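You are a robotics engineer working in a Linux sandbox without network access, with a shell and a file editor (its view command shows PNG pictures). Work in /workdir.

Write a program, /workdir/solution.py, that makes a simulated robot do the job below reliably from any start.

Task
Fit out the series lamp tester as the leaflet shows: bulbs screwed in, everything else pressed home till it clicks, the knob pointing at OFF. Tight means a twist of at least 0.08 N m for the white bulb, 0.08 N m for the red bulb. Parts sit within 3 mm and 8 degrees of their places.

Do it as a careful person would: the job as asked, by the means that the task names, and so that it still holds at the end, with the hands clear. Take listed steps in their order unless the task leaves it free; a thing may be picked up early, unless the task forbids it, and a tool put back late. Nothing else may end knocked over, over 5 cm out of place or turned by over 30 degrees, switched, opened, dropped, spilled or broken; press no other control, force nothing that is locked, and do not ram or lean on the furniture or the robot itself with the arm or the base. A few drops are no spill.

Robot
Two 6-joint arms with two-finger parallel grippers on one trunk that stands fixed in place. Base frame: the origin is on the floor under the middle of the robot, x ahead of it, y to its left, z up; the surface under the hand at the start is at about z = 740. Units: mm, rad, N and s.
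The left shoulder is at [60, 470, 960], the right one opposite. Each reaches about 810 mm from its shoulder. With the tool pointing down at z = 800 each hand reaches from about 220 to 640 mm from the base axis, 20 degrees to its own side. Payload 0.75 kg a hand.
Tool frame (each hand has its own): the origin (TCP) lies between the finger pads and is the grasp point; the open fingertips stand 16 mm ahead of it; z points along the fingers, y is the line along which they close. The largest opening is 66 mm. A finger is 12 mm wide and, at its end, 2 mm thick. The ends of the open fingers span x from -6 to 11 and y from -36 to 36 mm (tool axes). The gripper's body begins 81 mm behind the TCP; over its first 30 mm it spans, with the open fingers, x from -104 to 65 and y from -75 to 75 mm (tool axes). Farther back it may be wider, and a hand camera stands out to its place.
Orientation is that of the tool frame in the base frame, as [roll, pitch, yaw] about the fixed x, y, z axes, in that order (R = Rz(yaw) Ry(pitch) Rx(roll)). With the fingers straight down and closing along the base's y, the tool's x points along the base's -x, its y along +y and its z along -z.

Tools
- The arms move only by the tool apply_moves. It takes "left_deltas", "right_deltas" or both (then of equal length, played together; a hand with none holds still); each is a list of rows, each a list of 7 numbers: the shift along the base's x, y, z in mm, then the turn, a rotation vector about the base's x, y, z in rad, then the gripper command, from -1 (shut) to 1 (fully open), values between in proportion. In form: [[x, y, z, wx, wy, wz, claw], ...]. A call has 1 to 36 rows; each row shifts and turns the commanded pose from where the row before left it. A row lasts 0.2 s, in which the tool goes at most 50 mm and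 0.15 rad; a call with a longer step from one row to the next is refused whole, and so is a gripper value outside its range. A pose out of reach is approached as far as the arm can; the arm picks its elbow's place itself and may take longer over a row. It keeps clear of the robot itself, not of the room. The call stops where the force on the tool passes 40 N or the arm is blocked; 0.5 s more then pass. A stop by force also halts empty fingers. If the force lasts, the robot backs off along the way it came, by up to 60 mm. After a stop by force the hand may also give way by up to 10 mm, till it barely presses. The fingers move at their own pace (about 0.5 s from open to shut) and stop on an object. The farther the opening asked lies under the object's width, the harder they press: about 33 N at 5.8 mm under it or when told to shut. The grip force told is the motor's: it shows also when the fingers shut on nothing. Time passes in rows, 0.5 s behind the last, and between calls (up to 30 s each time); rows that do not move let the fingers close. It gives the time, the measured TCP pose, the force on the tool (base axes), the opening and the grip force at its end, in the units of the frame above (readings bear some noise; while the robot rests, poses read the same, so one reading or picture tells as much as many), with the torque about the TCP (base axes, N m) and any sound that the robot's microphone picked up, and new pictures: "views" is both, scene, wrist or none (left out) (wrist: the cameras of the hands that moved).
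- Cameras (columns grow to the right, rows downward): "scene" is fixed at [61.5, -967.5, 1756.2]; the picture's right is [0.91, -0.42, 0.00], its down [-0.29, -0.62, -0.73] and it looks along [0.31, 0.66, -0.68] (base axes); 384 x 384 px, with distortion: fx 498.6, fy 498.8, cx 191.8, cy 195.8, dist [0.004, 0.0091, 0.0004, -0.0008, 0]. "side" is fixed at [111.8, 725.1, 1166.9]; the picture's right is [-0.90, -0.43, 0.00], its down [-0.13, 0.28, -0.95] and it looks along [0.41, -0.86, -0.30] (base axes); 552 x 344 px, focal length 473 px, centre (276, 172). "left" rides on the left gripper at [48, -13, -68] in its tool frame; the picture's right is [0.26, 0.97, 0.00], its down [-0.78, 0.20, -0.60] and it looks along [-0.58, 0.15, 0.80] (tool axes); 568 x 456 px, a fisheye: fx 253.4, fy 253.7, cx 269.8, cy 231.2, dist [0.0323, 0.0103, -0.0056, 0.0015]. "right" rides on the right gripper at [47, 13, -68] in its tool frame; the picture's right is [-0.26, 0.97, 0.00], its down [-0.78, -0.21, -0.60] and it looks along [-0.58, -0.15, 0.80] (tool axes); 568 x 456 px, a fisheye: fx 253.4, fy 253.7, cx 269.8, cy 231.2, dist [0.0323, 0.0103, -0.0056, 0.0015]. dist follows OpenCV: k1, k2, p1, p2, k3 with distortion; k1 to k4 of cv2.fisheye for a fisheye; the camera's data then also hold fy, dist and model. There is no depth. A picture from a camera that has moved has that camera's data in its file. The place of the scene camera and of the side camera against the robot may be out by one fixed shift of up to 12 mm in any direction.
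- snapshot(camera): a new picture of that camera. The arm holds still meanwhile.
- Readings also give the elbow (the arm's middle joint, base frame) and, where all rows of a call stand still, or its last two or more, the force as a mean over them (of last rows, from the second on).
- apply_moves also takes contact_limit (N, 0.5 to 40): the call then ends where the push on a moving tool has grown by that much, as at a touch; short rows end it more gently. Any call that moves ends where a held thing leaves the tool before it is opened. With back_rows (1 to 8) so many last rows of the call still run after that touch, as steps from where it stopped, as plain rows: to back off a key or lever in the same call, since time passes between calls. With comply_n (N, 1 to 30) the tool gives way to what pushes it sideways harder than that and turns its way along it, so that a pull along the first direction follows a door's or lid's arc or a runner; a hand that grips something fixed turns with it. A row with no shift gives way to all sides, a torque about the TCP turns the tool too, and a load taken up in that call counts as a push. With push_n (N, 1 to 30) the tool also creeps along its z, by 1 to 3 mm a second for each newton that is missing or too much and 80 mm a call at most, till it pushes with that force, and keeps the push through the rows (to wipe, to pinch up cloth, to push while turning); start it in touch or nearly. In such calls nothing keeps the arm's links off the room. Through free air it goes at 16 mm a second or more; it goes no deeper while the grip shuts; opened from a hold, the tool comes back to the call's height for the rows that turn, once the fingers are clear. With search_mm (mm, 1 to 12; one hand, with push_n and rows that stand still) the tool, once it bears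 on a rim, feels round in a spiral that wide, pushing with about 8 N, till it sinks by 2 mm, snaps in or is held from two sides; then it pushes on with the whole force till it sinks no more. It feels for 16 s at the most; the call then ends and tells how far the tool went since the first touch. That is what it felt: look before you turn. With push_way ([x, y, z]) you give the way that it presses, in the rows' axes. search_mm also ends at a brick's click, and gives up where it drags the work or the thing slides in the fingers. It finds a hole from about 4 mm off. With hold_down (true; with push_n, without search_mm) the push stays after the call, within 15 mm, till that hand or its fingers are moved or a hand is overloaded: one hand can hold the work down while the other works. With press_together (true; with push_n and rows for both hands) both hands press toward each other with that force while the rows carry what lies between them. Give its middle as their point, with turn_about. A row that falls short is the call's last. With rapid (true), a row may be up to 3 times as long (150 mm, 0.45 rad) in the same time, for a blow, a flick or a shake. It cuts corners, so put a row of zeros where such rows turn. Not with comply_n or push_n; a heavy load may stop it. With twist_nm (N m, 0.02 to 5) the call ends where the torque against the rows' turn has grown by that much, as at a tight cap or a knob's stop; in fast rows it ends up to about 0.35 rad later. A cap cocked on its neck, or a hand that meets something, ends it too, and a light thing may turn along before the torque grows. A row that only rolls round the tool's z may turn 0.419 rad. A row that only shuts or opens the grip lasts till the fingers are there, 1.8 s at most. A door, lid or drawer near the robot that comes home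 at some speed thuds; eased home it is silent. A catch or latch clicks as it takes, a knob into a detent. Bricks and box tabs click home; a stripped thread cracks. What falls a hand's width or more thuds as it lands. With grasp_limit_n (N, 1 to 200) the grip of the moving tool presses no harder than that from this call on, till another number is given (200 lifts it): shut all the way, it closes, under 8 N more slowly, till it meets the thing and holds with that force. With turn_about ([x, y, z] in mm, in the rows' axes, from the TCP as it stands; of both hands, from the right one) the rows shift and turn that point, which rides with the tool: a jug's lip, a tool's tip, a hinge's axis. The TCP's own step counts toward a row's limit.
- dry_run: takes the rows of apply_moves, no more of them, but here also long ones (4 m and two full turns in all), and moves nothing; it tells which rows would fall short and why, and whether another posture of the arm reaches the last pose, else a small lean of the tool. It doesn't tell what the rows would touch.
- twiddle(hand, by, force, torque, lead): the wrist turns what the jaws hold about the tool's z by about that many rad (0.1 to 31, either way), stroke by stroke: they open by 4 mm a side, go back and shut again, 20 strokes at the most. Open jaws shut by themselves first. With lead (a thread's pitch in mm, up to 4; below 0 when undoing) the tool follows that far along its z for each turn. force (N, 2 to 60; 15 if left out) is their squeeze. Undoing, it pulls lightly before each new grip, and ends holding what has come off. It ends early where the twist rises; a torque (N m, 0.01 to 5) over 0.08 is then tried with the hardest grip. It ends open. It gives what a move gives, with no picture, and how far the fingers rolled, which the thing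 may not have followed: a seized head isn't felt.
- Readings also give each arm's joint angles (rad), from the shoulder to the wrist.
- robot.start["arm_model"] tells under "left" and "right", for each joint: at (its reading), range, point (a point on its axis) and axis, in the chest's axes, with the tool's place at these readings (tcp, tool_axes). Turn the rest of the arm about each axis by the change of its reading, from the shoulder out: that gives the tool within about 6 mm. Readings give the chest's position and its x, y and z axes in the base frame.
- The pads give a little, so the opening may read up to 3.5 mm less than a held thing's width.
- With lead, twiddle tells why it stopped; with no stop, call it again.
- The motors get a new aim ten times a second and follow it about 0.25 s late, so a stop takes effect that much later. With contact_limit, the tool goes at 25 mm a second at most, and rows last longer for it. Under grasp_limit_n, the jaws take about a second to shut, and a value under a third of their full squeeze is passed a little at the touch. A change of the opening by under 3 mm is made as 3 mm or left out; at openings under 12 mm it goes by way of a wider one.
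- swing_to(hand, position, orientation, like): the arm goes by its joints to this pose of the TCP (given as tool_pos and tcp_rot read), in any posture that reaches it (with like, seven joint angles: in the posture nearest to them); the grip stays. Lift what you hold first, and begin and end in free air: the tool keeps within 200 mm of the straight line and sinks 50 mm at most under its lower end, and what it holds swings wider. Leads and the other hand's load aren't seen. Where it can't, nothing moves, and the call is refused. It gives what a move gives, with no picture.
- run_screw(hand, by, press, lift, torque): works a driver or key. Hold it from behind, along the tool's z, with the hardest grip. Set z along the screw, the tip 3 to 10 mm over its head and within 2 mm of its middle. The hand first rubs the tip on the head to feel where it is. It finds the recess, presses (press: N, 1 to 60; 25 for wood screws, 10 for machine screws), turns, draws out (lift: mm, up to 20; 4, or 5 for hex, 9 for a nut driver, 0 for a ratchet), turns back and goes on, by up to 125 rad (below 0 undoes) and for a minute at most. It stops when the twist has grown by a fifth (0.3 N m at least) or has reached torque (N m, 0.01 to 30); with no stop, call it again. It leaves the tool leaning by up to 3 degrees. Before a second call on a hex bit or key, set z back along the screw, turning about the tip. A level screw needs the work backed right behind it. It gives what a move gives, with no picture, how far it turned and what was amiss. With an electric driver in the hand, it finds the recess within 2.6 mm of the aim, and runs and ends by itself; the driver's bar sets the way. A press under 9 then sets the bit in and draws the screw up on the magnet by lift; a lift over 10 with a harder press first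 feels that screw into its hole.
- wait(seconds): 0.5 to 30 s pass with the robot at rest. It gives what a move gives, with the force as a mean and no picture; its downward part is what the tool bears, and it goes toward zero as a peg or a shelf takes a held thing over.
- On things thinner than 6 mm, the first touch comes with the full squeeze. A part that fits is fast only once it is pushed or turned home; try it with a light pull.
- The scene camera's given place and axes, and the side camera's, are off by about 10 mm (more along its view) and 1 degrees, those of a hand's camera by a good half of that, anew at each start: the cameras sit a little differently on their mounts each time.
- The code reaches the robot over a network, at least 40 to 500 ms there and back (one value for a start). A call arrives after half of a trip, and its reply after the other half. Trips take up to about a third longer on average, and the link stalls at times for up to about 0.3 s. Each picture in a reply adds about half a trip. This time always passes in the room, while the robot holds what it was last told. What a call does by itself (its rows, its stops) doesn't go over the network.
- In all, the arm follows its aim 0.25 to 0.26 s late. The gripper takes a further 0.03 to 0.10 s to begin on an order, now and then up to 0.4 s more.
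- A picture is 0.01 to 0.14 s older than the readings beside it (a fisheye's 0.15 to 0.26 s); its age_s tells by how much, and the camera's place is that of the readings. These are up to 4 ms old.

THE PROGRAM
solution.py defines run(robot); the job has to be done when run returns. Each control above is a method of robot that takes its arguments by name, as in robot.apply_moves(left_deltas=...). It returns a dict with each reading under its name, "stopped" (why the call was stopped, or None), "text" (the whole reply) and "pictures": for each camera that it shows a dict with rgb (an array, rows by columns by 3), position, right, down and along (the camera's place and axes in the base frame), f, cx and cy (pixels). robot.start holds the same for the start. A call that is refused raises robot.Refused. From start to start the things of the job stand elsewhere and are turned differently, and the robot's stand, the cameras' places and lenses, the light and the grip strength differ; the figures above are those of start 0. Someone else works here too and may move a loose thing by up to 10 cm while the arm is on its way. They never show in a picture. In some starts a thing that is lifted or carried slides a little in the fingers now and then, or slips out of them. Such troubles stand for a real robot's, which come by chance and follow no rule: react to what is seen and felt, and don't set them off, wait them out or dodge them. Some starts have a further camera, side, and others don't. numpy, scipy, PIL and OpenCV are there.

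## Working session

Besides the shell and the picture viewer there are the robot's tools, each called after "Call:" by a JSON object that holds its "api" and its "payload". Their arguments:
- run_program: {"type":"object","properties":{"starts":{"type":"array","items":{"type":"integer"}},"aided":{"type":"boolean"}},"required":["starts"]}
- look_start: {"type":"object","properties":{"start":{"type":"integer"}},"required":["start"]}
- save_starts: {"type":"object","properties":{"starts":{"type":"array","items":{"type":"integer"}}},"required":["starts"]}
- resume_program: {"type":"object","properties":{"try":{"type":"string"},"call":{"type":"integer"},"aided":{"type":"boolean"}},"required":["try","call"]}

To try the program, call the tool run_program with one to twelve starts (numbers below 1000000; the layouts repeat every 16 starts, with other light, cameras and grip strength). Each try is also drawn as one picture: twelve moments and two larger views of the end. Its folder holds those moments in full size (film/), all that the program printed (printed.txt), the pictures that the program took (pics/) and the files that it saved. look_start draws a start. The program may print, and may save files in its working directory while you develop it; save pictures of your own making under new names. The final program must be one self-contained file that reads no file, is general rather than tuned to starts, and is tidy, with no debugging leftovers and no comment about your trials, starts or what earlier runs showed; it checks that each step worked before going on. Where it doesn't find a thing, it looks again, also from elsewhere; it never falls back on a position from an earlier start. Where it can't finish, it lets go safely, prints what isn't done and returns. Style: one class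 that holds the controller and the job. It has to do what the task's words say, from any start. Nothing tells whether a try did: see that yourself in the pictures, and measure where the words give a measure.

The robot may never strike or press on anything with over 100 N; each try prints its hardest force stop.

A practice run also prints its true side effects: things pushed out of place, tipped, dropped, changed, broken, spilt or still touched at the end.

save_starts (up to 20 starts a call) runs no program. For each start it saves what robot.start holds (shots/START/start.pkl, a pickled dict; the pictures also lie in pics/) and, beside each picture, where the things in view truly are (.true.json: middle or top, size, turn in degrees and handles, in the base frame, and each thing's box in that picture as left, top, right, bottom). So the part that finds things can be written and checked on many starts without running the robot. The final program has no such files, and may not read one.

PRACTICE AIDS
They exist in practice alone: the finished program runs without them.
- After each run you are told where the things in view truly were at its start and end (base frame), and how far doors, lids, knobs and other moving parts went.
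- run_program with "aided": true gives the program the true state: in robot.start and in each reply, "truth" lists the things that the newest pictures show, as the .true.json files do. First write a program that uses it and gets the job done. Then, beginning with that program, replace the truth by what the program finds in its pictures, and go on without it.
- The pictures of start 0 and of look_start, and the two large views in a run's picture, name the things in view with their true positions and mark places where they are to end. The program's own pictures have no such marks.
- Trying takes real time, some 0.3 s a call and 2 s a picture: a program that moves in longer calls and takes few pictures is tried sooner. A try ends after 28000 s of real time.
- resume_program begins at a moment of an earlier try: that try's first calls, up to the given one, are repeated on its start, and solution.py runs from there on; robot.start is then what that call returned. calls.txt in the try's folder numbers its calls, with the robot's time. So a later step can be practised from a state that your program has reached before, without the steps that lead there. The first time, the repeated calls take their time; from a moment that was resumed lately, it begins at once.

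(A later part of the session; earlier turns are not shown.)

```bash
cd /workdir; ls; wc -l src/*; cat build.sh
```

```text
__pycache__
b1.py
b2.py
b3.py
build.sh
dev.py
ed.py
exp10.py
exp11.py
exp12.py
exp13.py
exp2.py
exp3.py
exp4.py
exp5.py
exp6.py
exp7.py
exp8.py
exp9.py
explore_lib.py
fitbench.py
fitfinger.py
fitpaints.py
fitparts.py
full.py
lg.sh
mon.py
pics
rp.py
runs
sfm.py
shots
solution.py
src
src_bak5
src_bak6
src_bak7
src_bak8
start0
surv.py
surv2.py
survey.py
t1.py
t10.py
t11.py
t12.py
t13.py
t14.py
t15.py
t16.py
t17.py
t18.py
t19.py
t2.py
t20.py
t21.py
t22.py
t23.py
t24.py
t25.py
t26.py
t27.py
t28.py
t29.py
t3.py
t30.py
t31.py
t32.py
t33.py
t34.py
t35.py
t4.py
t5.py
t6.py
t7.py
t8.py
t9.py
tap.py
u1.py
u2.py
u3.py
u4.py
u5.py
u6.py
u7.py
u8.py
u9.py
v
w1.py
w2.py
w3.py
x1.py
x2.py
x3.py
x4.py
x5.py
x6.py
y1.py
y2.py
y3.py
y4.py
y5.py
z1.py
z2.py
z3.py
z4.py
z5.py
z6.py
z7.py
z8.py
z9.py
   157 src/a_kin.py
    33 src/b_cam.py
   196 src/c_shapes.py
   147 src/d_world.py
    71 src/e_hand.py
   245 src/f_vision.py
   321 src/g_find.py
    90 src/h_space.py
    84 src/i_arm.py
   109 src/j_plan.py
   249 src/m_job.py
   161 src/n_know.py
   188 src/o_take.py
   270 src/p_fit.py
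     4 src/z_run.py
  2325 total
#!/bin/bash
# build.sh [tail]: with a tail, the dev build (src + tap + tail); without, the final program
cd /workdir
if [ -n "$1" ]; then cat src/[a-y]_*.py tap.py $1 > solution.py
else cat src/[a-z]_*.py | grep -v '#DBG' | sed 's/#REAL //; s/except Trouble as trouble:  #ANON/except Trouble:/' > solution.py; fi
python3 -m py_compile solution.py && wc -l solution.py
```

```bash
cd /workdir; cat src/m_job.py src/n_know.py
```

```text
# ---------------------------------------------------------------- the controller and the job

TABLE_HEIGHT = 740.0
STIFFNESS = np.array([67.0, 236.0, 242.0, 90.0, 94.0, 40.0])
PLATFORM = Solid([Box(115, 0, TABLE_HEIGHT, 835, 200, 1400, BLACK)])
MOST_TURN = 0.135
EFFORT = np.array([1.0, 1.0, 1.0, 0.5, 0.5, 0.4])


class Trouble(Exception):
    """A step did not work out."""


def pointing(azimuth, lean, roll=0.0):
    """The tool's axes when it leans from straight down toward an azimuth; with no roll its camera hangs below."""
    return rot_z(azimuth) @ rot_y(np.pi - lean) @ rot_z(roll)


class Job:
    def __init__(self, robot):
        self.robot, self.now = robot, robot.start
        self.left, self.right = self.arms = [Arm(name, robot.start) for name in ("left", "right")]
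        self.fixtures, self.landmarks = [(tester(), np.eye(4)), (job_board(), np.eye(4))], 2
        self.bench, self.kinds = Solid([piece for solid, _ in self.fixtures for piece in solid.pieces]), kinds()
        self.fixed = self.space = Space()
        self.heaps = Heaps(np.zeros_like(Heaps.X))
        self.grips = {name: Grips(kind) for name, kind in self.kinds.items()}
        self.parts, self.active, self.sounds, self.surveys = [], None, "", 0

    # ------------------------------------------------------------ moving

    def reading(self, arm):
        return arm.chain.inverse(read_pose(self.now, arm.name))

    def posture(self, arm):
        return arm.true_posture(self.reading(arm))

    def tool(self, arm):
        return arm.tool(self.posture(arm))

    def gap(self, arm):
        return self.now[arm.name + "_finger_gap"]

    def send(self, arm, aims, still=0, **options):
        """Take the arm's aim through these poses of the base frame; tells why the call stopped, if it did."""
        steps = []
        for T in aims:
            step = difference(T, arm.aim)
            n = int(max(np.linalg.norm(step[:3]) / 48, np.linalg.norm(step[3:]) / 0.145)) + 1
            steps += [step / n] * n
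            arm.aim = T
        rows = [[*map(float, step), arm.opening / 33 - 1] for step in steps + [np.zeros(6)] * still]
        for k in range(0, len(rows), 36):
            try:
                self.now = self.robot.apply_moves(**{arm.name + "_deltas": rows[k:k + 36]}, **options)
            except self.robot.Refused as refusal:
                arm.aim = read_pose(self.now, arm.name)
                raise Trouble(f"a move was refused ({refusal})") from refusal
            self.sounds += str(self.now.get("heard", ""))
            if self.now["stopped"]:
                arm.aim, arm.way = read_pose(self.now, arm.name), np.zeros(6)
                break
        if arm.load and self.gap(arm) < arm.width / 2:
            part, arm.load = arm.load, None
            x, y = apply(self.tool(arm), arm.hold[:3, 3])[:2]
            part.put(at(x, y, floor_height(x, y) - part.kind.foot))
            raise Trouble("it slipped out of the fingers")
        return self.now["stopped"]

    def brace(self, arm):
        """Reckon the aim from where the arm has come to rest in free air."""
        q = self.reading(arm)
        arm.aim = arm.chain.forward(q + arm.chain.lag(q, arm.way))
        return q

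    def follow(self, arm, postures, **options):
        """Go through true postures in free air, leading each joint by what its friction and sag hold it back."""
        if arm.margin(postures[-1]) < -0.12:
            raise Trouble("out of reach")
        last, aims = self.brace(arm), []
        for q in arm.read_posture(np.array(postures)):
            moving = np.abs(q - last) > 0.0012
            arm.way, last = np.where(moving, np.sign(q - last), arm.way), np.where(moving, q, last)
            aims.append(arm.chain.forward(last + arm.chain.lag(last, arm.way)))
        return self.send(arm, aims, **options)

    def bear(self, arm, tools, point, forces, extra=None, **options):
        """Go through poses of the tool, with the soft joints aimed so far on that a point of it presses straight down."""
        aims = []
        for k, (tool, force) in enumerate(zip(tools, forces)):
            q = arm.posture(tool)
            levers = (apply(tool, point) - apply(arm.tool(q + 1e-4 * np.eye(6)), point))[:, 2] * 10
            arm.way = np.array([0, np.sign(force), 0, 0, 0, 0])
            q = arm.read_posture(q) + (0 if extra is None else extra[k])
            aims.append(arm.chain.forward(q + arm.chain.lag(q, arm.way) + force * levers / STIFFNESS))
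        return self.send(arm, aims, **options)

    def route(self, arm, goal, points):
        """Postures from here to the goal, raised at the shoulder as far as it takes to stay clear."""
        start, best = self.posture(arm), (-np.inf, None)
        for lift in (0.0, 0.06, 0.12, 0.2, 0.3, 0.45, 0.6):
            up = np.array([0, -lift, 0, 0, 0, 0])
            corners = [start, start + up, goal + up, goal] if lift else [start, goal]
            path = np.concatenate([self.stride(arm, a, b) for a, b in zip(corners, corners[1:])])
            fine = np.linspace(np.r_[[start], path[:-1]], path, 4, axis=1).reshape(-1, 6)
            clear = self.clearance(arm.tool(fine), points)
            away = np.minimum(*(np.abs(fine - end) @ EFFORT for end in (start, goal)))
            spare = (clear - np.minimum(min(clear[0], clear[-1]) - 2 + 60 * away, 20)).min()
            if spare >= 0:
                return path
            best = max(best, (spare, path), key=lambda entry: entry[0])
        if best[0] < -10:
            raise Trouble("no free way")
        return best[1]

    @staticmethod
    def stride(arm, a, b):
        T = arm.chain.forward(np.linspace(a, b, 9))
        steps = np.array([difference(B, A) for A, B in zip(T, T[1:])])
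        n = 8 * max(np.linalg.norm(steps[:, :3], axis=1).max() / 38, np.linalg.norm(steps[:, 3:], axis=1).max() / 0.13)
        return np.linspace(a, b, int(max(n, np.abs(b - a).max() / 0.2)) + 2)[1:]

    def outline(self, arm):
        """Points on the hand and on what it holds."""
        load = apply(arm.hold, arm.load.kind.skin[::3]) if arm.load else np.zeros((0, 3))
        return np.r_[finger_points(self.gap(arm))[::2], arm.body, load]

    def clearance(self, tools, points):
        return np.minimum(self.space.clearance(tools, points), [0.8, 0.2] @ self.heaps.clearance(tools, points[::2]))

    def refresh(self, *without):
        """Bring the map of what is in the way up to date."""
        self.space = Space(self.fixed.grid)
        for part in self.parts:
            if part not in without:
                part.patches = part.patches or Space.patches(*part.thing)
                self.space.add(part.patches)

    def slide(self, arm, goal, step=15.0, **options):
        """Take the tool along a straight line."""
        start = self.tool(arm)
        change = difference(goal, start)
        n = int(max(np.linalg.norm(change[:3]) / step, np.linalg.norm(change[3:]) / 0.1)) + 1
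        return self.follow(arm, [arm.posture(nudged(start, change * (k + 1) / n)) for k in range(n)], **options)

    def miss(self, arm, goal, point):
        """How far a point of the tool is from where the goal has it, and the angle between the two poses."""
        tool = self.tool(arm)
        return apply(tool, point) - apply(goal, point), np.linalg.norm(difference(tool, goal)[3:])

    def settle(self, arm, goal, point, within, tries=4):
        """Correct the tool until a point of it is within so many mm (across, and in height) of where the goal has it."""
        for _ in range(tries):
            off, angle = self.miss(arm, goal, point)
            if np.hypot(*off[:2]) < within[0] and abs(off[2]) < within[1] and angle < 0.025:
                return True
            self.slide(arm, goal, still=2)
        return False

    def travel(self, arm, goal):
        if self.active is not arm and self.active is not None:
            self.park(self.active)
        self.active = arm
        if self.follow(arm, self.route(arm, goal, self.outline(arm)), still=3):
            raise Trouble("the arm was stopped on its way: " + self.now["stopped"])

    def park(self, arm):
        self.active = arm
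        self.travel(arm, np.array([0.0, -0.35, 1.55, 0.0, 1.5, 0.0]))
        self.active = None

    def open_to(self, arm, opening):
        arm.opening = float(np.clip(opening, 0, 66))
        self.send(arm, [], still=2)

    def squeeze(self, arm, force=200):
        arm.opening = 0.0
        self.send(arm, [], still=2 if force > 40 else 6, grasp_limit_n=force)

    # ------------------------------------------------------------ looking

    def picture(self, arm):
        """A new picture of the resting hand's camera, and the joint readings that go with it."""
        picture = self.robot.snapshot(camera=arm.name)["pictures"][arm.name]
        return picture["rgb"], arm.chain.inverse(camera_pose(picture) @ inv(arm.given_mount))

    def scenery(self, without=None):
        return self.fixtures + [part.thing for part in self.parts if part is not without]

    def snap(self, arm):
        """Take a picture, place its camera by the bench and learn from that."""
        rgb, reading = self.picture(arm)
        camera, doubt = arm.expect(reading)
        view = View(rgb, arm.lens, camera, arm.fingers(self.gap(arm)), arm.gain)
        if arm.load:
            arm.load.put(camera @ inv(arm.mount) @ arm.hold)
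        spread = np.sqrt(np.diag(doubt))
        information, view.found = locate_camera(view, self.scenery(), self.landmarks, 1.0 + spread[:3].max(), 0.003 + spread[3:].max())
        if view.found > 0.15:
            arm.learn(reading, view.camera, information)
            arm.gain = white_balance(view, self.scenery(), arm.casts)
        view.camera = arm.camera(reading, arm.state)[0]
        return view

    def sight_tester(self, arm):
        """A picture from right over the tester, in which it has to be where it is thought to be."""
        view = self.snap(arm)
        if view.found < 0.15:
            raise Trouble("the tester is not where it was")
        return view

    def allow_for_sliding(self):
        """The tester may have slid on its board, which is then no landmark any more."""
        self.landmarks = 1
        for arm in self.arms:
            arm.loosen()

    def viewpoints(self, arm, target, distance):
        """Postures from which the camera sees the target beside the fingers, and the camera's directions from it."""
        azimuth, lean, roll = combinations(around(12), np.radians([8, 22, 36, 50, 64]), around(12))
        R = pointing(azimuth, lean, roll)
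        ways = -R @ unit([-0.33, 0.1 * arm.side, 1.0])
        T = pose(R, target + distance * ways - R @ arm.mount[:3, 3])
        q = arm.posture(T)
        ok = np.flatnonzero((arm.margin(q) > 0.1) & (ways[:, 2] > 0.45))
        ok = ok[self.clearance(T[ok], self.outline(arm)) > 20]
        sight = target + ways[ok, None] * np.arange(40, distance, 8.0)[:, None]
        ok, sight = ok[self.space.distance(sight).min(1) > 6], sight[self.space.distance(sight).min(1) > 6]
        hidden = np.clip(-self.heaps.clearance(pose(p=sight.reshape(-1, 3)), np.zeros((1, 3)))[0].reshape(sight.shape[:2]).min(1) / 20, 0, 1)
        return q[ok], ways[ok], hidden

    def look(self, arm, target, distance, others=(), apart=0.7):
        """A picture of the target, from as far `apart` from the `others` as is handy; None where it is out of sight."""
        q, ways, hidden = self.viewpoints(arm, target, distance)
        if not len(q):
            return None
        cost = 0.12 * np.abs(q - self.posture(arm)) @ EFFORT + 0.3 * (1 - ways[:, 2]) + hidden
        for view in others:
            cost += np.maximum(apart - np.arccos(np.clip(ways @ unit(view.eye - target), -1, 1)), 0)
        self.travel(arm, q[cost.argmin()])
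        return self.snap(arm)

    def look_round(self, arm, target, distance, count, apart=0.7):
        views = []
        for _ in range(count):
            views += filter(None, [self.look(arm, np.array(target, float), distance, views, apart)])
        return views

    # ------------------------------------------------------------ getting to know the place

    def find_mount(self, arm):
        """Place the hand's camera by the fingers that it sees."""
        for lean, height in ((65, 390), (80, 430), (50, 390)):
            self.travel(arm, arm.chain.inverse(pose(pointing(0, np.radians(lean)), [540, 400 * arm.side, TABLE_HEIGHT + height])))
            shots = []
            for opening in (12, 36, 66):
                self.open_to(arm, opening)
                shots.append((self.picture(arm)[0], self.gap(arm)))
            mount, found = locate_mount(arm.lens, arm.mount, shots)
            if found > 0.3:
                arm.mount, arm.masks = mount, {}
                return
        raise Trouble("the fingers were not made out")

    def find_bench(self, arm):
        """Find the tester from above and tie the arm to it."""
        for x, y in ((440, 80), (440, -20), (400, 220), (480, 120)):
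            reach = pose(pointing(-0.5 * arm.side, 0.35, -0.5 * arm.side), [x, y * arm.side, TABLE_HEIGHT + 270])
            self.travel(arm, arm.chain.inverse(reach))
            rgb, reading = self.picture(arm)
            view = View(rgb, arm.lens, arm.chain.forward(reading) @ arm.mount, arm.fingers(self.gap(arm)), arm.gain)
            match, where = plan_view(view, self.bench, TABLE_HEIGHT)
            if match > 0.2:
                view.camera = inv(where) @ view.camera
                locate_camera(view, self.scenery(), self.landmarks, 15, 0.05)
                arm.gain = white_balance(view, self.scenery(), [])
                information, found = locate_camera(view, self.scenery(), self.landmarks, 5, 0.02)
                if found > 0.25:
                    arm.anchor(inv(where))
                    arm.learn(reading, view.camera, information)
                    return
        raise Trouble("the tester was not found")

    def calibrate(self, arm):
        """Look at the tester with the wrist turned in many ways."""
        seen = [self.posture(arm)]
        for k in range(6):
            q = self.viewpoints(arm, np.array([-20, 40 * arm.side, PLATE]), (250, 210)[k % 2])[0]
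            if len(q):
                novelty = np.linalg.norm((q[:, None] - np.array(seen)) * [3, 2, 2, 1, 1.5, 0.5], axis=-1).min(1)
                seen.append(q[(np.minimum(novelty, 1.0 + 0.2 * k) - 0.15 * np.abs(q - seen[-1]) @ EFFORT).argmax()])
                self.travel(arm, seen[-1])
                self.snap(arm)

    def get_ready(self):
        """Tie both arms to the bench."""
        self.park(self.right)
        for arm in self.arms:
            self.space, self.heaps = Space(), Heaps(np.zeros_like(Heaps.X))
            self.find_mount(arm)
            self.find_bench(arm)
            if arm is self.left:
                self.fixed.add(Space.patches(self.bench, np.eye(4)) + Space.patches(PLATFORM, arm.frames(arm.state)[0]))
            self.space, self.heaps = self.fixed, Heaps.unseen()
            self.calibrate(arm)
            if arm is self.left:
                self.park(arm)

    # ------------------------------------------------------------ finding the parts

    def nearer_arms(self, point):
        return sorted(self.arms, key=lambda arm: np.linalg.norm(apply(arm.frames(arm.state)[0], arm.chain.shoulder) - point))

    def clues(self, view, without=None):
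        clues = Clues(view, self.bench)
        for part in self.parts:
            if part is not without:
                clues.explain(part)
        return clues

    def missing(self):
        known = [part.kind for part in self.parts]
        return [kind for kind in self.kinds.values() for _ in kind.sockets[known.count(kind):]]

    def take_in(self, clues, area):
        """Add the missing parts that the views surely show; gives the doubtful sightings."""
        parts, doubtful = find_parts(clues, self.missing(), area, self.scenery(), self.fixed)
        self.parts += parts
        return doubtful

    def follow_up(self, doubtful):
        """Look closely at the likeliest doubtful sightings of parts that are still missing."""
        mirages = []
        for part in doubtful:
            if len(mirages) < 4 and part.kind in self.missing() and not any(part.overlaps(other) for other in self.parts + mirages):
                self.parts.append(part)
                if not self.inspect(part):
                    mirages.append(part)
        self.refresh()

    def survey(self):
        """Look over the whole table, each time from other places, for the loose parts and for what else is in the way."""
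        views, stray = [], 45 * min(self.surveys, 1) * rot_z(2.4 * self.surveys) @ EX
        for arm in sorted(self.arms, key=lambda arm: arm is not self.active):
            for x, y, count in ((-20, 60, 1 + (self.surveys > 0)), (-185, 100, 2), (-130, 320, 2), (90, 300, 2)):
                views += self.look_round(arm, stray + (x, y * arm.side, 20), 290, count)
        self.surveys += 1
        self.parts = [part for part in self.parts if part.socket is not None or part.inspected and self.shown(part, views)]
        clues = [self.clues(view) for view in views]
        doubtful = self.take_in(clues, ((-300, 260), (-520, 520)))
        self.heaps = Heaps.carved(clues)
        if self.missing():
            self.follow_up(doubtful)
            self.heaps = Heaps.carved([self.clues(view) for view in views])
        self.refresh()

    def shown(self, part, views, least=0.1):
        return resemblance(views, part.kind, part.pose[None], self.scenery(part))[0] > least

    def search(self, place):
        """Look about a place for the parts that are missing."""
        self.refresh()
        views = self.look_round(self.nearer_arms(place)[0], place, 290, 3)
        self.follow_up(self.take_in([self.clues(view) for view in views], [(middle - 150, middle + 150) for middle in place[:2]]))

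    def inspect(self, part):
        """Look at a loose part from close by, and put right its pose and its kind; tells whether there is a part."""
        self.refresh()
        arm, views, clues = self.nearer_arms(part.middle)[0], [], []
        rivals = [kind for kind in self.kinds.values() if kind.paint == part.kind.paint and self.open_sockets(kind)]
        last = np.inf
        for least in (np.inf, 0.35, 0.2, 0.2):
            view = self.look(arm, part.middle, 170, views, 1.0) or self.look(arm, part.middle, 240, views, 1.0)
            if view is None:
                break
            views.append(view)
            clues.append(self.clues(view, part))
            sightings = [(kind, *size_up(clues, kind, part.middle, self.scenery(part), self.fixed, 8)) for kind in rivals]
            kind, T, sure = max(sightings, key=score_of)
            if T is None:
                continue
            log(self, "inspected", [(k.name, round(float(s), 2)) for k, _, s in sightings], wrong(self, kind, T))  #DBG
            ends = apply(T, np.outer((kind.foot, kind.top), EZ))
            if sure > least or sure > 0.1 and np.abs(ends - last).max() < 2.5:
                part.kind, part.inspected = kind, True
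                part.put(T)
                return True
            last = ends
        self.parts.remove(part)
        return False

    def open_sockets(self, kind):
        return [socket for socket in kind.sockets if not any(part.socket is socket for part in self.parts)]

    def choose(self, kind, socket):
        """The handiest loose part for a socket, freshly seen."""
        for _ in range(6):
            loose = [part for part in self.parts if part.kind is kind and part.socket is None]
            if not loose:
                self.survey()
                continue
            standing = [part for part in loose if np.linalg.norm(part.middle - socket[:3, 3]) < 20]
            part = (standing + loose)[0] if standing or len(loose) == 1 else min(loose, key=lambda part: self.plan(part, socket).cost)
            if not self.inspect(part):
                self.search(part.middle)
            elif part.kind is kind:
                return part
        raise Trouble("it was not found")
```

```bash
cd /workdir; cat src/o_take.py src/p_fit.py src/z_run.py
```

```text
    # ------------------------------------------------------------ taking and leaving

    def spare_spots(self, part):
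        """Places on the bare table in front of the board with room for a part."""
        others = np.array([other.middle for other in self.parts if other is not part] + [1e3 * EZ])
        for side in (-220, -75, 75, 220):
            x, y = combinations(np.arange(-230, -160, 10), side + np.arange(-70, 71, 10))
            spots = np.c_[x, y, 0 * x]
            room = np.minimum(np.linalg.norm(spots[:, None] - others, axis=-1).min(1) - 25, self.heaps.clearance(pose(p=spots), np.zeros((1, 3)))[0])
            best = (np.minimum(room, 90) - 0.25 * np.hypot(x + 190, (y - side) / 2)).argmax()
            if room[best] > part.kind.size + 10:
                yield spots[best]

    def spare_sites(self, part):
        """Poses in which a part could rest at those places."""
        kind = part.kind
        sites = [pose(rot_z(around(1 if len(kind.spins) > 2 and T[2, 2] > 0.9 else 12)), spot) @ T
                 for spot in self.spare_spots(part) for T in kind.stands]
        return np.concatenate(sites + [np.zeros((0, 4, 4))])

    def start_costs(self, part, askew):
        """By skew, arm and grip: the hardship of taking a part where it lies, and the like turn of it that goes with that."""
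        grips = self.grips[part.kind.name]
        found = [site_costs(self.arms, part.kind, grips, part.pose[None], ROOM_TO_TAKE, self.space, self.heaps, slack=1.5, skew=skew)
                 for skew in grips.skews[:None if askew else 1]]
        costs, turns = (np.concatenate(values) for values in zip(*found))
        return costs + grips.skew_costs[:len(costs), None, None], turns

    def plan(self, part, socket, aside=False):
        """The next move of a part toward its socket."""
        kind, grips = part.kind, self.grips[part.kind.name]
        self.refresh(part)
        (goal,), _ = site_costs(self.arms, kind, grips, shifted(socket, kind.sink / 4 * EZ)[None], ROOM_TO_LEAVE, self.space, self.heaps, slack=0.5)
        for askew in (False, True):
            starts, turns = self.start_costs(part, askew)
            sites = self.spare_sites(part)[:None if askew else 0]
            spare, _ = site_costs(self.arms, kind, grips, sites, ROOM_TO_TAKE, self.space, self.heaps, 3)
            a, g, costs = first_move(starts.min(0), spare, goal, grips.drawbacks, aside)
            if costs.min() < 2.3:
                break
        k = starts[:, a, g].argmin()
        return Plan(costs.min(), self.arms[a], g, kind.spins[turns[k, a, g]] @ grips.poses[g], grips.skews[k],
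                    [[*sites, socket][i] for i in np.argsort(costs[:-1])[:6] if costs[i] < costs[-1]])

    def blocker(self, part):
        """The loose part, if there is one, without which another would be far easier to take."""
        def ease(*without):
            self.refresh(part, *without)
            return (self.start_costs(part, True)[0] + self.grips[part.kind.name].drawbacks).min()

        near = [other for other in self.parts if other is not part and other.socket is None and self.open_sockets(other.kind)
                and np.linalg.norm(other.middle - part.middle) < 110]
        costs = [ease() - 1.5] + [ease(other) for other in near]
        return [None, *near][np.argmin(costs)]

    def pick(self, part, plan):
        """Take the part and lift it."""
        arm, grip, width = plan.arm, plan.held @ plan.skew, self.grips[part.kind.name].widths[plan.grip]
        tool = part.pose @ grip
        up = way_up(tool)
        arm.opening = min(width + ROOM_TO_TAKE, 66)
        self.refresh()
        self.travel(arm, arm.posture(shifted(tool, 45 * up)))
        view = self.snap(arm)
        T, found = fine_pose([view], part.kind.solid, part.pose, self.scenery(part), prior=weights(0.7, 0.02))
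        like = resemblance([view], part.kind, T[None], self.scenery(part))[0]
        log(self, "before the grip", difference(T, part.pose), found, like, view.found)  #DBG
        if found < 0.08 or like < 0:
            raise Trouble("it is no longer where it was")
        self.refresh(part)
        tool = T @ grip
        self.slide(arm, shifted(tool, 20 * up), still=2)
        self.settle(arm, shifted(tool, 20 * up), TIP, (1.5, 4), 2)
        self.slide(arm, tool, 7, still=2)
        self.settle(arm, tool, TIP, (1.5, 1.5))
        log(self, "at the grip", *self.miss(arm, tool, TIP))  #DBG
        if np.linalg.norm(self.miss(arm, tool, TIP)[0]) > 6:
            raise Trouble("the fingers did not get round it")
        self.squeeze(arm)
        log(self, "gap", self.gap(arm), width)  #DBG
        if not -6 < self.gap(arm) - width < 3:
            self.open_to(arm, max(width, self.gap(arm)) + ROOM_TO_TAKE)
            raise Trouble("the fingers did not close on it")
        arm.load, arm.hold, arm.width, arm.origin = part, inv(self.tool(arm)) @ tool @ inv(plan.held), width, T
        self.slide(arm, shifted(self.tool(arm), 45 * up), 12, still=3)
        self.check_load(arm, self.snap(arm), 2.5)

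    def check_load(self, arm, view, doubt=1.0):
        """See how the part lies in the hand."""
        part, tool = arm.load, view.camera @ inv(arm.mount)
        part.put(held_pose(view, part.kind, tool, arm.hold, self.scenery(part), doubt))
        log(self, "in hand", difference(inv(tool) @ part.pose, arm.hold), view.found, wrong(self, part.kind, part.pose))  #DBG
        arm.hold = inv(tool) @ part.pose

    def target_for(self, arm, site, height=0.0):
        """How awkward it is to bring the part, as it is held, to so high over a site, and the site in the handiest of its like turns."""
        spins = arm.load.kind.spins
        cost = hardship(arm, shifted(site, height * EZ) @ spins @ inv(arm.hold), arm.width, ROOM_TO_LEAVE, self.space, self.heaps, slack=2.0)
        return cost.min(), site @ spins[cost.argmin()]

    def carrying(self, arm, site, height):
        """The tool's pose that has the held part so high over a site."""
        return shifted(site, height * EZ) @ inv(arm.hold)

    def offset(self, arm, site):
        """Where the held part's foot is, from its place at a site."""
        foot = arm.load.kind.foot * EZ
        return apply(self.tool(arm) @ arm.hold, foot) - apply(site, foot)

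    def let_go(self, arm):
        """Open the hand and lift it off."""
        tool, part, arm.load = self.tool(arm), arm.load, None
        part.put(tool @ arm.hold)
        for room in (24, 16, 11, ROOM_TO_LEAVE):
            if self.space.clearance(tool[None], *hand_points(arm, arm.width, room))[0] > 1.5:
                break
        self.open_to(arm, arm.width + room)
        self.back_off(arm)
        self.refresh()

    def back_off(self, arm):
        tool = self.tool(arm)
        self.slide(arm, shifted(tool, 45 * way_up(tool)), 12)

    def ease(self, arm, point):
        """Stop pressing, and stay."""
        forces = np.r_[self.now[arm.name + "_contact_force"][2] - 10:0:-6, 0]
        self.bear(arm, [self.tool(arm)] * len(forces), point, forces, still=1)

    def set_down(self, arm, site):
        """Put the held part down gently."""
        self.travel(arm, arm.posture(self.carrying(arm, site, 30)))
        self.check_load(arm, self.snap(arm))
        self.slide(arm, self.carrying(arm, site, 8), still=2)
        point = arm.hold[:3, 3]
        self.brace(arm)
        self.bear(arm, [self.carrying(arm, site, height) for height in (5, 2, 0, -2)], point, [0.1] * 4, still=2)
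        log(self, "set down", site[:3, 3], self.offset(arm, site))  #DBG
        self.ease(arm, point)
        self.let_go(arm)

    def put_aside(self, arm):
        """Set the held part down wherever that is handiest, and as low as the grip allows; it may tip over from there."""
        part = arm.load
        self.refresh(part)
        R = pointing(*combinations(around(12), np.radians(np.arange(0, 65, 8)), (0, np.pi))) @ arm.hold[:3, :3]
        heights = np.concatenate([lift - (R[:, 2] @ part.kind.skin.T).min(1) for lift in (0, 4)])
        sites = np.concatenate([pose(np.r_[R, R], spot + heights[:, None] * EZ) for spot in self.spare_spots(part)] + [arm.origin[None]])
        cost = hardship(arm, sites @ inv(arm.hold), arm.width, ROOM_TO_LEAVE, self.space, self.heaps, 2, 1.0) + 0.15 * sites[:, 2, 3]
        cost[-1] = 100
        self.set_down(arm, sites[cost.argmin()])

    def lower(self, arm):
        """Set the held part down on whatever is right under it."""
        tools = shifted(self.tool(arm), np.outer(np.arange(0, -400, -2), EZ))
        self.slide(arm, tools[(self.space.clearance(tools, self.outline(arm)) > 2).argmin()], still=2)
        self.let_go(arm)

    def move(self, part, plan, socket):
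        """Carry a part one stage on its way; tells whether it now stands in its socket."""
        arm = plan.arm
        log(self, "plan", part.kind.name, plan.cost, arm.name, (part.pose @ plan.held @ plan.skew)[:3, 2], "skew" * int(plan.skew[1, 1] < 0.99), [site is socket for site in plan.sites[:2]])  #DBG
        if not np.isfinite(plan.cost):
            raise Trouble("there is no way to take it")
        try:
            self.pick(part, plan)
            for site in plan.sites:
                cost, target = self.target_for(arm, site, (site is socket) * part.kind.sink / 2)
                if np.isfinite(cost):
                    (self.insert if site is socket else self.set_down)(arm, target)
                    return site is socket
            log(self, "TROUBLE: put down anyhow")  #DBG
            self.put_aside(arm)
            return False
        except Trouble:
            self.grips[part.kind.name].shun(plan.grip)
            raise

    def bring(self, part, socket):
        """Move a part toward its socket, or what hems it in out of the way; tells whether it now stands in its socket."""
        plan = self.plan(part, socket)
        other = self.blocker(part) if plan.cost > 3.5 else None
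        if other is None:
            return self.move(part, plan, socket)
        if self.inspect(other):
            self.move(other, self.plan(other, self.open_sockets(other.kind)[0], aside=True), None)
        return False

    # ------------------------------------------------------------ fitting

    def wiggle(self, arm, tool, point, reach, force=1, turns=8):
        """Lead a point that bears on something round a spiral, mostly by the wrist."""
        q, nimble = arm.posture(tool), np.array([0.1, 0, 0, 1, 1, 0])[:, None]
        slopes = (apply(arm.tool(q + 1e-4 * np.eye(6)), point) - apply(tool, point))[:, :2] * 1e4
        sideways = unit(slopes[0])
        t = np.linspace(0, 1, int(4.25 * turns) + 1)[1:, None]
        spiral = 1.6 * np.sin(2 * turns * np.pi * t) * sideways + np.cos(2 * turns * np.pi * t) * sideways[::-1] * [1, -1]
        spiral *= reach * (0.4 + 0.6 * t) * (t < 0.95)
        swing = spiral @ np.linalg.solve(slopes.T @ (nimble * slopes) + 30 * np.eye(2), (nimble * slopes).T)
        return self.bear(arm, [tool] * len(t), point, [force] * len(t), swing, still=2)

    def feel_in(self, arm, site):
        """Feel the held part into the mouth of its socket; tells whether it went in."""
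        kind = arm.load.kind
        self.slide(arm, self.carrying(arm, site, kind.sink + 6), still=3)
        self.check_load(arm, self.sight_tester(arm))
        foot = apply(arm.hold, kind.foot * EZ)
        self.settle(arm, self.carrying(arm, site, kind.sink + 4), foot, (1.5, 3), 2)
        self.brace(arm)
        way_in = [self.carrying(arm, site, kind.sink - depth) for depth in (-1, 1, 3)]
        self.bear(arm, way_in, foot, [0.1, 0.1, 1], still=2)
        log(self, "touch", self.offset(arm, site))  #DBG
        for reach in (4, 5, 6, None):
            off = self.offset(arm, site)
            if off[2] < kind.sink - 2.5 and np.hypot(*off[:2]) < 4:
                return True
            if reach:
                self.wiggle(arm, way_in[-1], foot, reach)
                log(self, "wiggled", self.offset(arm, site))  #DBG
        self.ease(arm, foot)
        return False

    def insert(self, arm, site):
        """Put the held part into its socket, as far as the grip can push it, and let go."""
        kind, self.sounds = arm.load.kind, ""
        self.travel(arm, arm.posture(self.carrying(arm, site, kind.sink + 25)))
        self.check_load(arm, self.sight_tester(arm))
        if not any(self.feel_in(arm, site) for _ in range(2)):
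            self.allow_for_sliding()
            raise Trouble("it didn't find its socket")
        tool = shifted(self.carrying(arm, site, 0), self.offset(arm, site) * [1, 1, 0])
        self.push(arm, tool, apply(arm.hold, kind.foot * EZ), (7,) if kind.thread else (7, 11, 15))
        log(self, "eased", self.offset(arm, site))  #DBG
        self.let_go(arm)

    def push(self, arm, tool, point, forces):
        """Press straight down, harder and harder, until it clicks; gives the height at which the point ended."""
        force = 0
        for wanted in forces:
            if "snap" in self.sounds:
                break
            felt = self.now[arm.name + "_contact_force"][2] if force else 4
            last, force = force, min(force + max(wanted - felt, 1), wanted + 4)
            stopped = self.bear(arm, [tool] * 2, point, [(last + force) / 2, force], still=3)
            log(self, "push", wanted, force, *self.miss(arm, tool, point))  #DBG
            if not stopped and wanted > 20 and "snap" not in self.sounds:
                stopped = self.wiggle(arm, tool, point, 3, force, 2)
                log(self, "rocked", *self.miss(arm, tool, point))  #DBG
            off = self.miss(arm, tool, point)[0]
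            if stopped or np.hypot(*off[:2]) > 6 or off[2] < -3.5:
                break
        height = self.miss(arm, tool, point)[0][2]
        self.ease(arm, point)
        return height

    def press_home(self, part, socket):
        """Press on a part that stands in its socket with the shut fingertips; gives how far it still stood out."""
        R = pointing(*combinations(around(24), np.radians([0, 10, 20, 30, 38, 46, 54]), around(8)))
        ends = np.concatenate([finger_corners(0, side)[0] for side in (-1, 1)])
        low = np.exp(-2 * (R[:, 2] @ (ends - TIP).T))
        tips = low @ ends / low.sum(1, keepdims=True)
        tools = pose(R, apply(socket, part.kind.top * EZ) - np.einsum("nij,nj->ni", R, tips))
        self.refresh(part)
        costs = np.array([hardship(arm, tools, 0, 0, self.space, self.heaps, 2) + 0.2 * (arm is not self.active) for arm in self.arms])
        a, k = np.unravel_index((costs + 0.6 * R[:, 2, 2]).argmin(), costs.shape)
        if not np.isfinite(costs[a, k]):
            raise Trouble("it can't be pressed")
        arm, tool, tip = self.arms[a], tools[k], tips[k]
        proud = np.clip(part.middle[2] - socket[2, 3], 3, part.kind.sink)
        log(self, "press with", arm.name, R[k, :, 2], costs[a, k], proud)  #DBG
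        self.refresh()
        arm.opening = 0.0
        self.travel(arm, arm.posture(shifted(tool, (proud + 19) * EZ)))
        self.sight_tester(arm)
        self.slide(arm, shifted(tool, (proud + 7) * EZ), still=2)
        self.settle(arm, shifted(tool, (proud + 7) * EZ), tip, (1.2, 3), 3)
        self.brace(arm)
        self.bear(arm, [shifted(tool, height * EZ) for height in np.linspace(proud + 4, 1, 3)], tip, [0.1, 0.1, 1], still=1)
        log(self, "tip on", *self.miss(arm, tool, tip))  #DBG
        height = self.push(arm, tool, tip, (10, 14, 18, 22, 26, 30, 33))
        self.back_off(arm)
        return height

    def stroke_for(self, part):
        """The arm, and the poses of its tool along the longest handy clockwise stroke round a bulb."""
        lean, roll, azimuth = combinations(np.radians(np.arange(0, 75, 6)), (0, np.pi), -around(60))
        R = pointing(azimuth, lean, roll)
        tools, best = pose(R, part.middle - R @ PADS), (-np.inf,)
        self.refresh(part)
        for arm in self.arms:
            costs = np.maximum(*(hardship(arm, shifted(tools, z * EZ), 45, 14, self.space, self.heaps, 2) for z in (0, -part.kind.thread)))
            costs, q = costs.reshape(-1, 60), arm.posture(tools).reshape(-1, 60, 6)
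            costs[np.abs(q - np.roll(q, -1, 1)).max(-1) > 0.4] = np.inf
            for n in range(4, 32):
                runs = (np.arange(60)[:, None] + np.arange(n)) % 60
                worth = np.log(n) - 2.5 * costs[:, runs].max(-1)
                row, first = np.unravel_index(worth.argmax(), worth.shape)
                best = max(best, (worth.max(), arm, tools[60 * row + runs[first]]), key=lambda entry: entry[0])
        if not np.isfinite(best[0]):
            raise Trouble("it can't be turned")
        self.refresh()
        return best[1:]

    def stroke(self, arm, tools, force, **options):
        """Hold the globe lightly, turn it, let go and swing back; tells whether the twist stopped the hand."""
        self.settle(arm, tools[0], PADS, (1.5, 2), 2)
        self.squeeze(arm, force)
        if not 38 < self.gap(arm) < 48:
            self.open_to(arm, 59)
            raise Trouble("the fingers did not close on it")
        stopped = self.follow(arm, arm.posture(tools[1:]), still=1, **options)
        log(self, "turned", *self.miss(arm, tools[-1], PADS))  #DBG
        self.open_to(arm, 59)
        self.allow_for_sliding()
        done = np.linalg.norm(tools[:, :3, :3] - self.tool(arm)[:3, :3], axis=(1, 2)).argmin()
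        self.follow(arm, arm.posture(tools[done::-1]), still=3)
        return bool(stopped)

    def screw_in(self, part, socket):
        """Turn a bulb that stands in its holder until it is down and the twist has risen."""
        kind, heights = part.kind, []
        part.put(shifted(socket, min(part.middle[2] - socket[2, 3], 0) * EZ))
        arm, tools = self.stroke_for(part)
        tools, per_turn = shifted(tools, -part.middle), 60 / (len(tools) - 1)
        log(self, "strokes", arm.name, len(tools), tools[0, :3, 2])  #DBG
        arm.opening = 59.0
        self.travel(arm, arm.posture(shifted(tools[0], part.middle + 40 * EZ)))
        self.sight_tester(arm)
        self.slide(arm, shifted(tools[0], part.middle), still=3)
        stopped = False
        for count in range(int(5 * per_turn) + 3):
            view = self.sight_tester(arm)
            T, found = fine_pose([view], kind.solid, part.pose, self.scenery(part), prior=weights(np.array([1, 1, 3]), 0.02))
            part.put(shifted(socket, (T[2, 3] - socket[2, 3]) * EZ))
            heights.append(T[2, 3] - socket[2, 3] + kind.thread)
            log(self, "bulb at", T[:3, 3] - socket[:3, 3], found, view.found, wrong(self, kind, T))  #DBG
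            still = count >= per_turn and heights[-1 - int(per_turn)] - heights[-1] < 0.8
            if found < 0.12 or still and heights[-1] > 2.5:
                raise Trouble("it doesn't go down its thread")
            if heights[-1] < 2.5 and (stopped or still):
                self.stroke(arm, shifted(tools[:7], part.middle), 12)
                self.back_off(arm)
                return
            stopped = self.stroke(arm, shifted(tools, part.middle - (heights[-1] > 4) * EZ), 10, twist_nm=0.18)
        raise Trouble("it doesn't get tight")

    def misfit(self, part, socket):
        """How far a part's foot is off its place, across and in height, and by what angles it leans and is turned."""
        kind, T = part.kind, inv(socket) @ part.pose
        foot, turns = apply(T, kind.foot * EZ) - kind.foot * EZ, T @ kind.spins
        return np.hypot(*foot[:2]), foot[2], angle_between(T[:3, 2], EZ), np.abs(np.arctan2(turns[:, 1, 0], turns[:, 0, 0])).min()

    def stands_in(self, part, socket):
        return np.less(self.misfit(part, socket), (4.5, part.kind.sink - 1.5, 0.3, MOST_TURN)).all()

    def fasten(self, part, socket):
        """Screw in or press home a part that stands in its socket."""
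        if part.kind.thread:
            return self.screw_in(part, socket)
        for _ in range(2):
            if "snap" in self.sounds:
                return
            height = self.press_home(part, socket)
            if height < -3.5:
                break
        if "snap" not in self.sounds and abs(height) > 1.5:
            raise Trouble("it doesn't click home")

    def confirm(self, part, socket):
        """See that a part sits in its place."""
        kind, home, views = part.kind, shifted(socket, -part.kind.thread * EZ), []
        for _ in range(4):
            part.put(home)
            self.refresh()
            views += filter(None, [self.look(self.active, part.middle, 170, views, 1.0)])
            if len(views) > 1:
                others = self.scenery(part)
                T, found = fine_pose(views, kind.solid, true_twin(views, kind, home, others), others)
                part.put(T)
                log(self, "confirm", np.array(self.misfit(part, home)) * [1, 1, 57, 57], found, resemblance(views, kind, T[None], others)[0], wrong(self, kind, T))  #DBG
                if found > 0.12 and self.shown(part, views, -0.1) and np.less(self.misfit(part, home), (3, 3, 0.2, MOST_TURN)).all():
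                    part.put(home)
                    part.socket = socket
                    return
        raise Trouble("it doesn't sit in its place")

    # ------------------------------------------------------------ the job

    def recover(self):
        """After a trouble: get the hand clear and empty."""
        arm = self.active
        for put_down in (self.put_aside, self.put_aside, self.lower, self.let_go) if arm else ():
            try:
                if self.clearance(self.tool(arm)[None], self.outline(arm))[0] < 15 and put_down != self.let_go:
                    self.back_off(arm)
                if arm.load:
                    put_down(arm)
                return
            except Trouble as trouble:  #ANON
                log(self, "while recovering:", trouble)  #DBG
                continue

    def fit(self, kind, socket):
        """Fill one socket."""
        troubles = []
        for _ in range(16):
            try:
                part, self.sounds = self.choose(kind, socket), ""
                if self.stands_in(part, socket) or self.bring(part, socket):
                    self.fasten(part, socket)
                    return self.confirm(part, socket)
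            except Trouble as trouble:
                log(self, "TROUBLE", trouble)  #DBG
                troubles.append(trouble)
                if len(troubles) == 8:
                    break
                self.recover()
        raise Trouble(f"the {kind.name} could not be fitted: " + ", ".join(dict.fromkeys(map(str, troubles))))

    def look_over(self):
        """Tell whether all that was fitted is still there; what isn't counts as loose again."""
        self.refresh()
        views = self.look_round(self.active, (0, 0, PLATE), 290, 3)
        gone = [part for part in self.parts if not self.shown(part, views, -0.25)]
        log(self, "looked over", np.array([resemblance(views, p.kind, p.pose[None], self.scenery(p))[0] for p in self.parts]))  #DBG
        for part in gone:
            part.socket = None
        return not gone

    def fit_out(self):
        """Fit the parts in the leaflet's order."""
        if not self.surveys:  #DBG
            self.get_ready()  #DBG
            self.survey()  #DBG
        #REAL self.get_ready()
        #REAL self.survey()
        for _ in range(3):
            for kind in self.kinds.values():
                for socket in self.open_sockets(kind):
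                    checkpoint(self)  #DBG
                    print("==", kind.name, socket[:2, 3], MB())  #DBG
                    self.fit(kind, socket)
            if self.look_over():
                return

    def work(self):
        """Do the job, leave the hands empty and clear, and tell what isn't done."""
        try:
            self.fit_out()
        except Trouble as trouble:
            print(f"Stopped: {trouble}.")
        finally:
            self.recover()
            with suppress(Trouble):
                self.park(self.active or self.left)
            undone = [kind.name for kind in self.kinds.values() for _ in self.open_sockets(kind)]
            print("Not done: " + ", ".join(undone) if undone else "The tester is fitted out.")


def run(robot):
    Job(robot).work()
```

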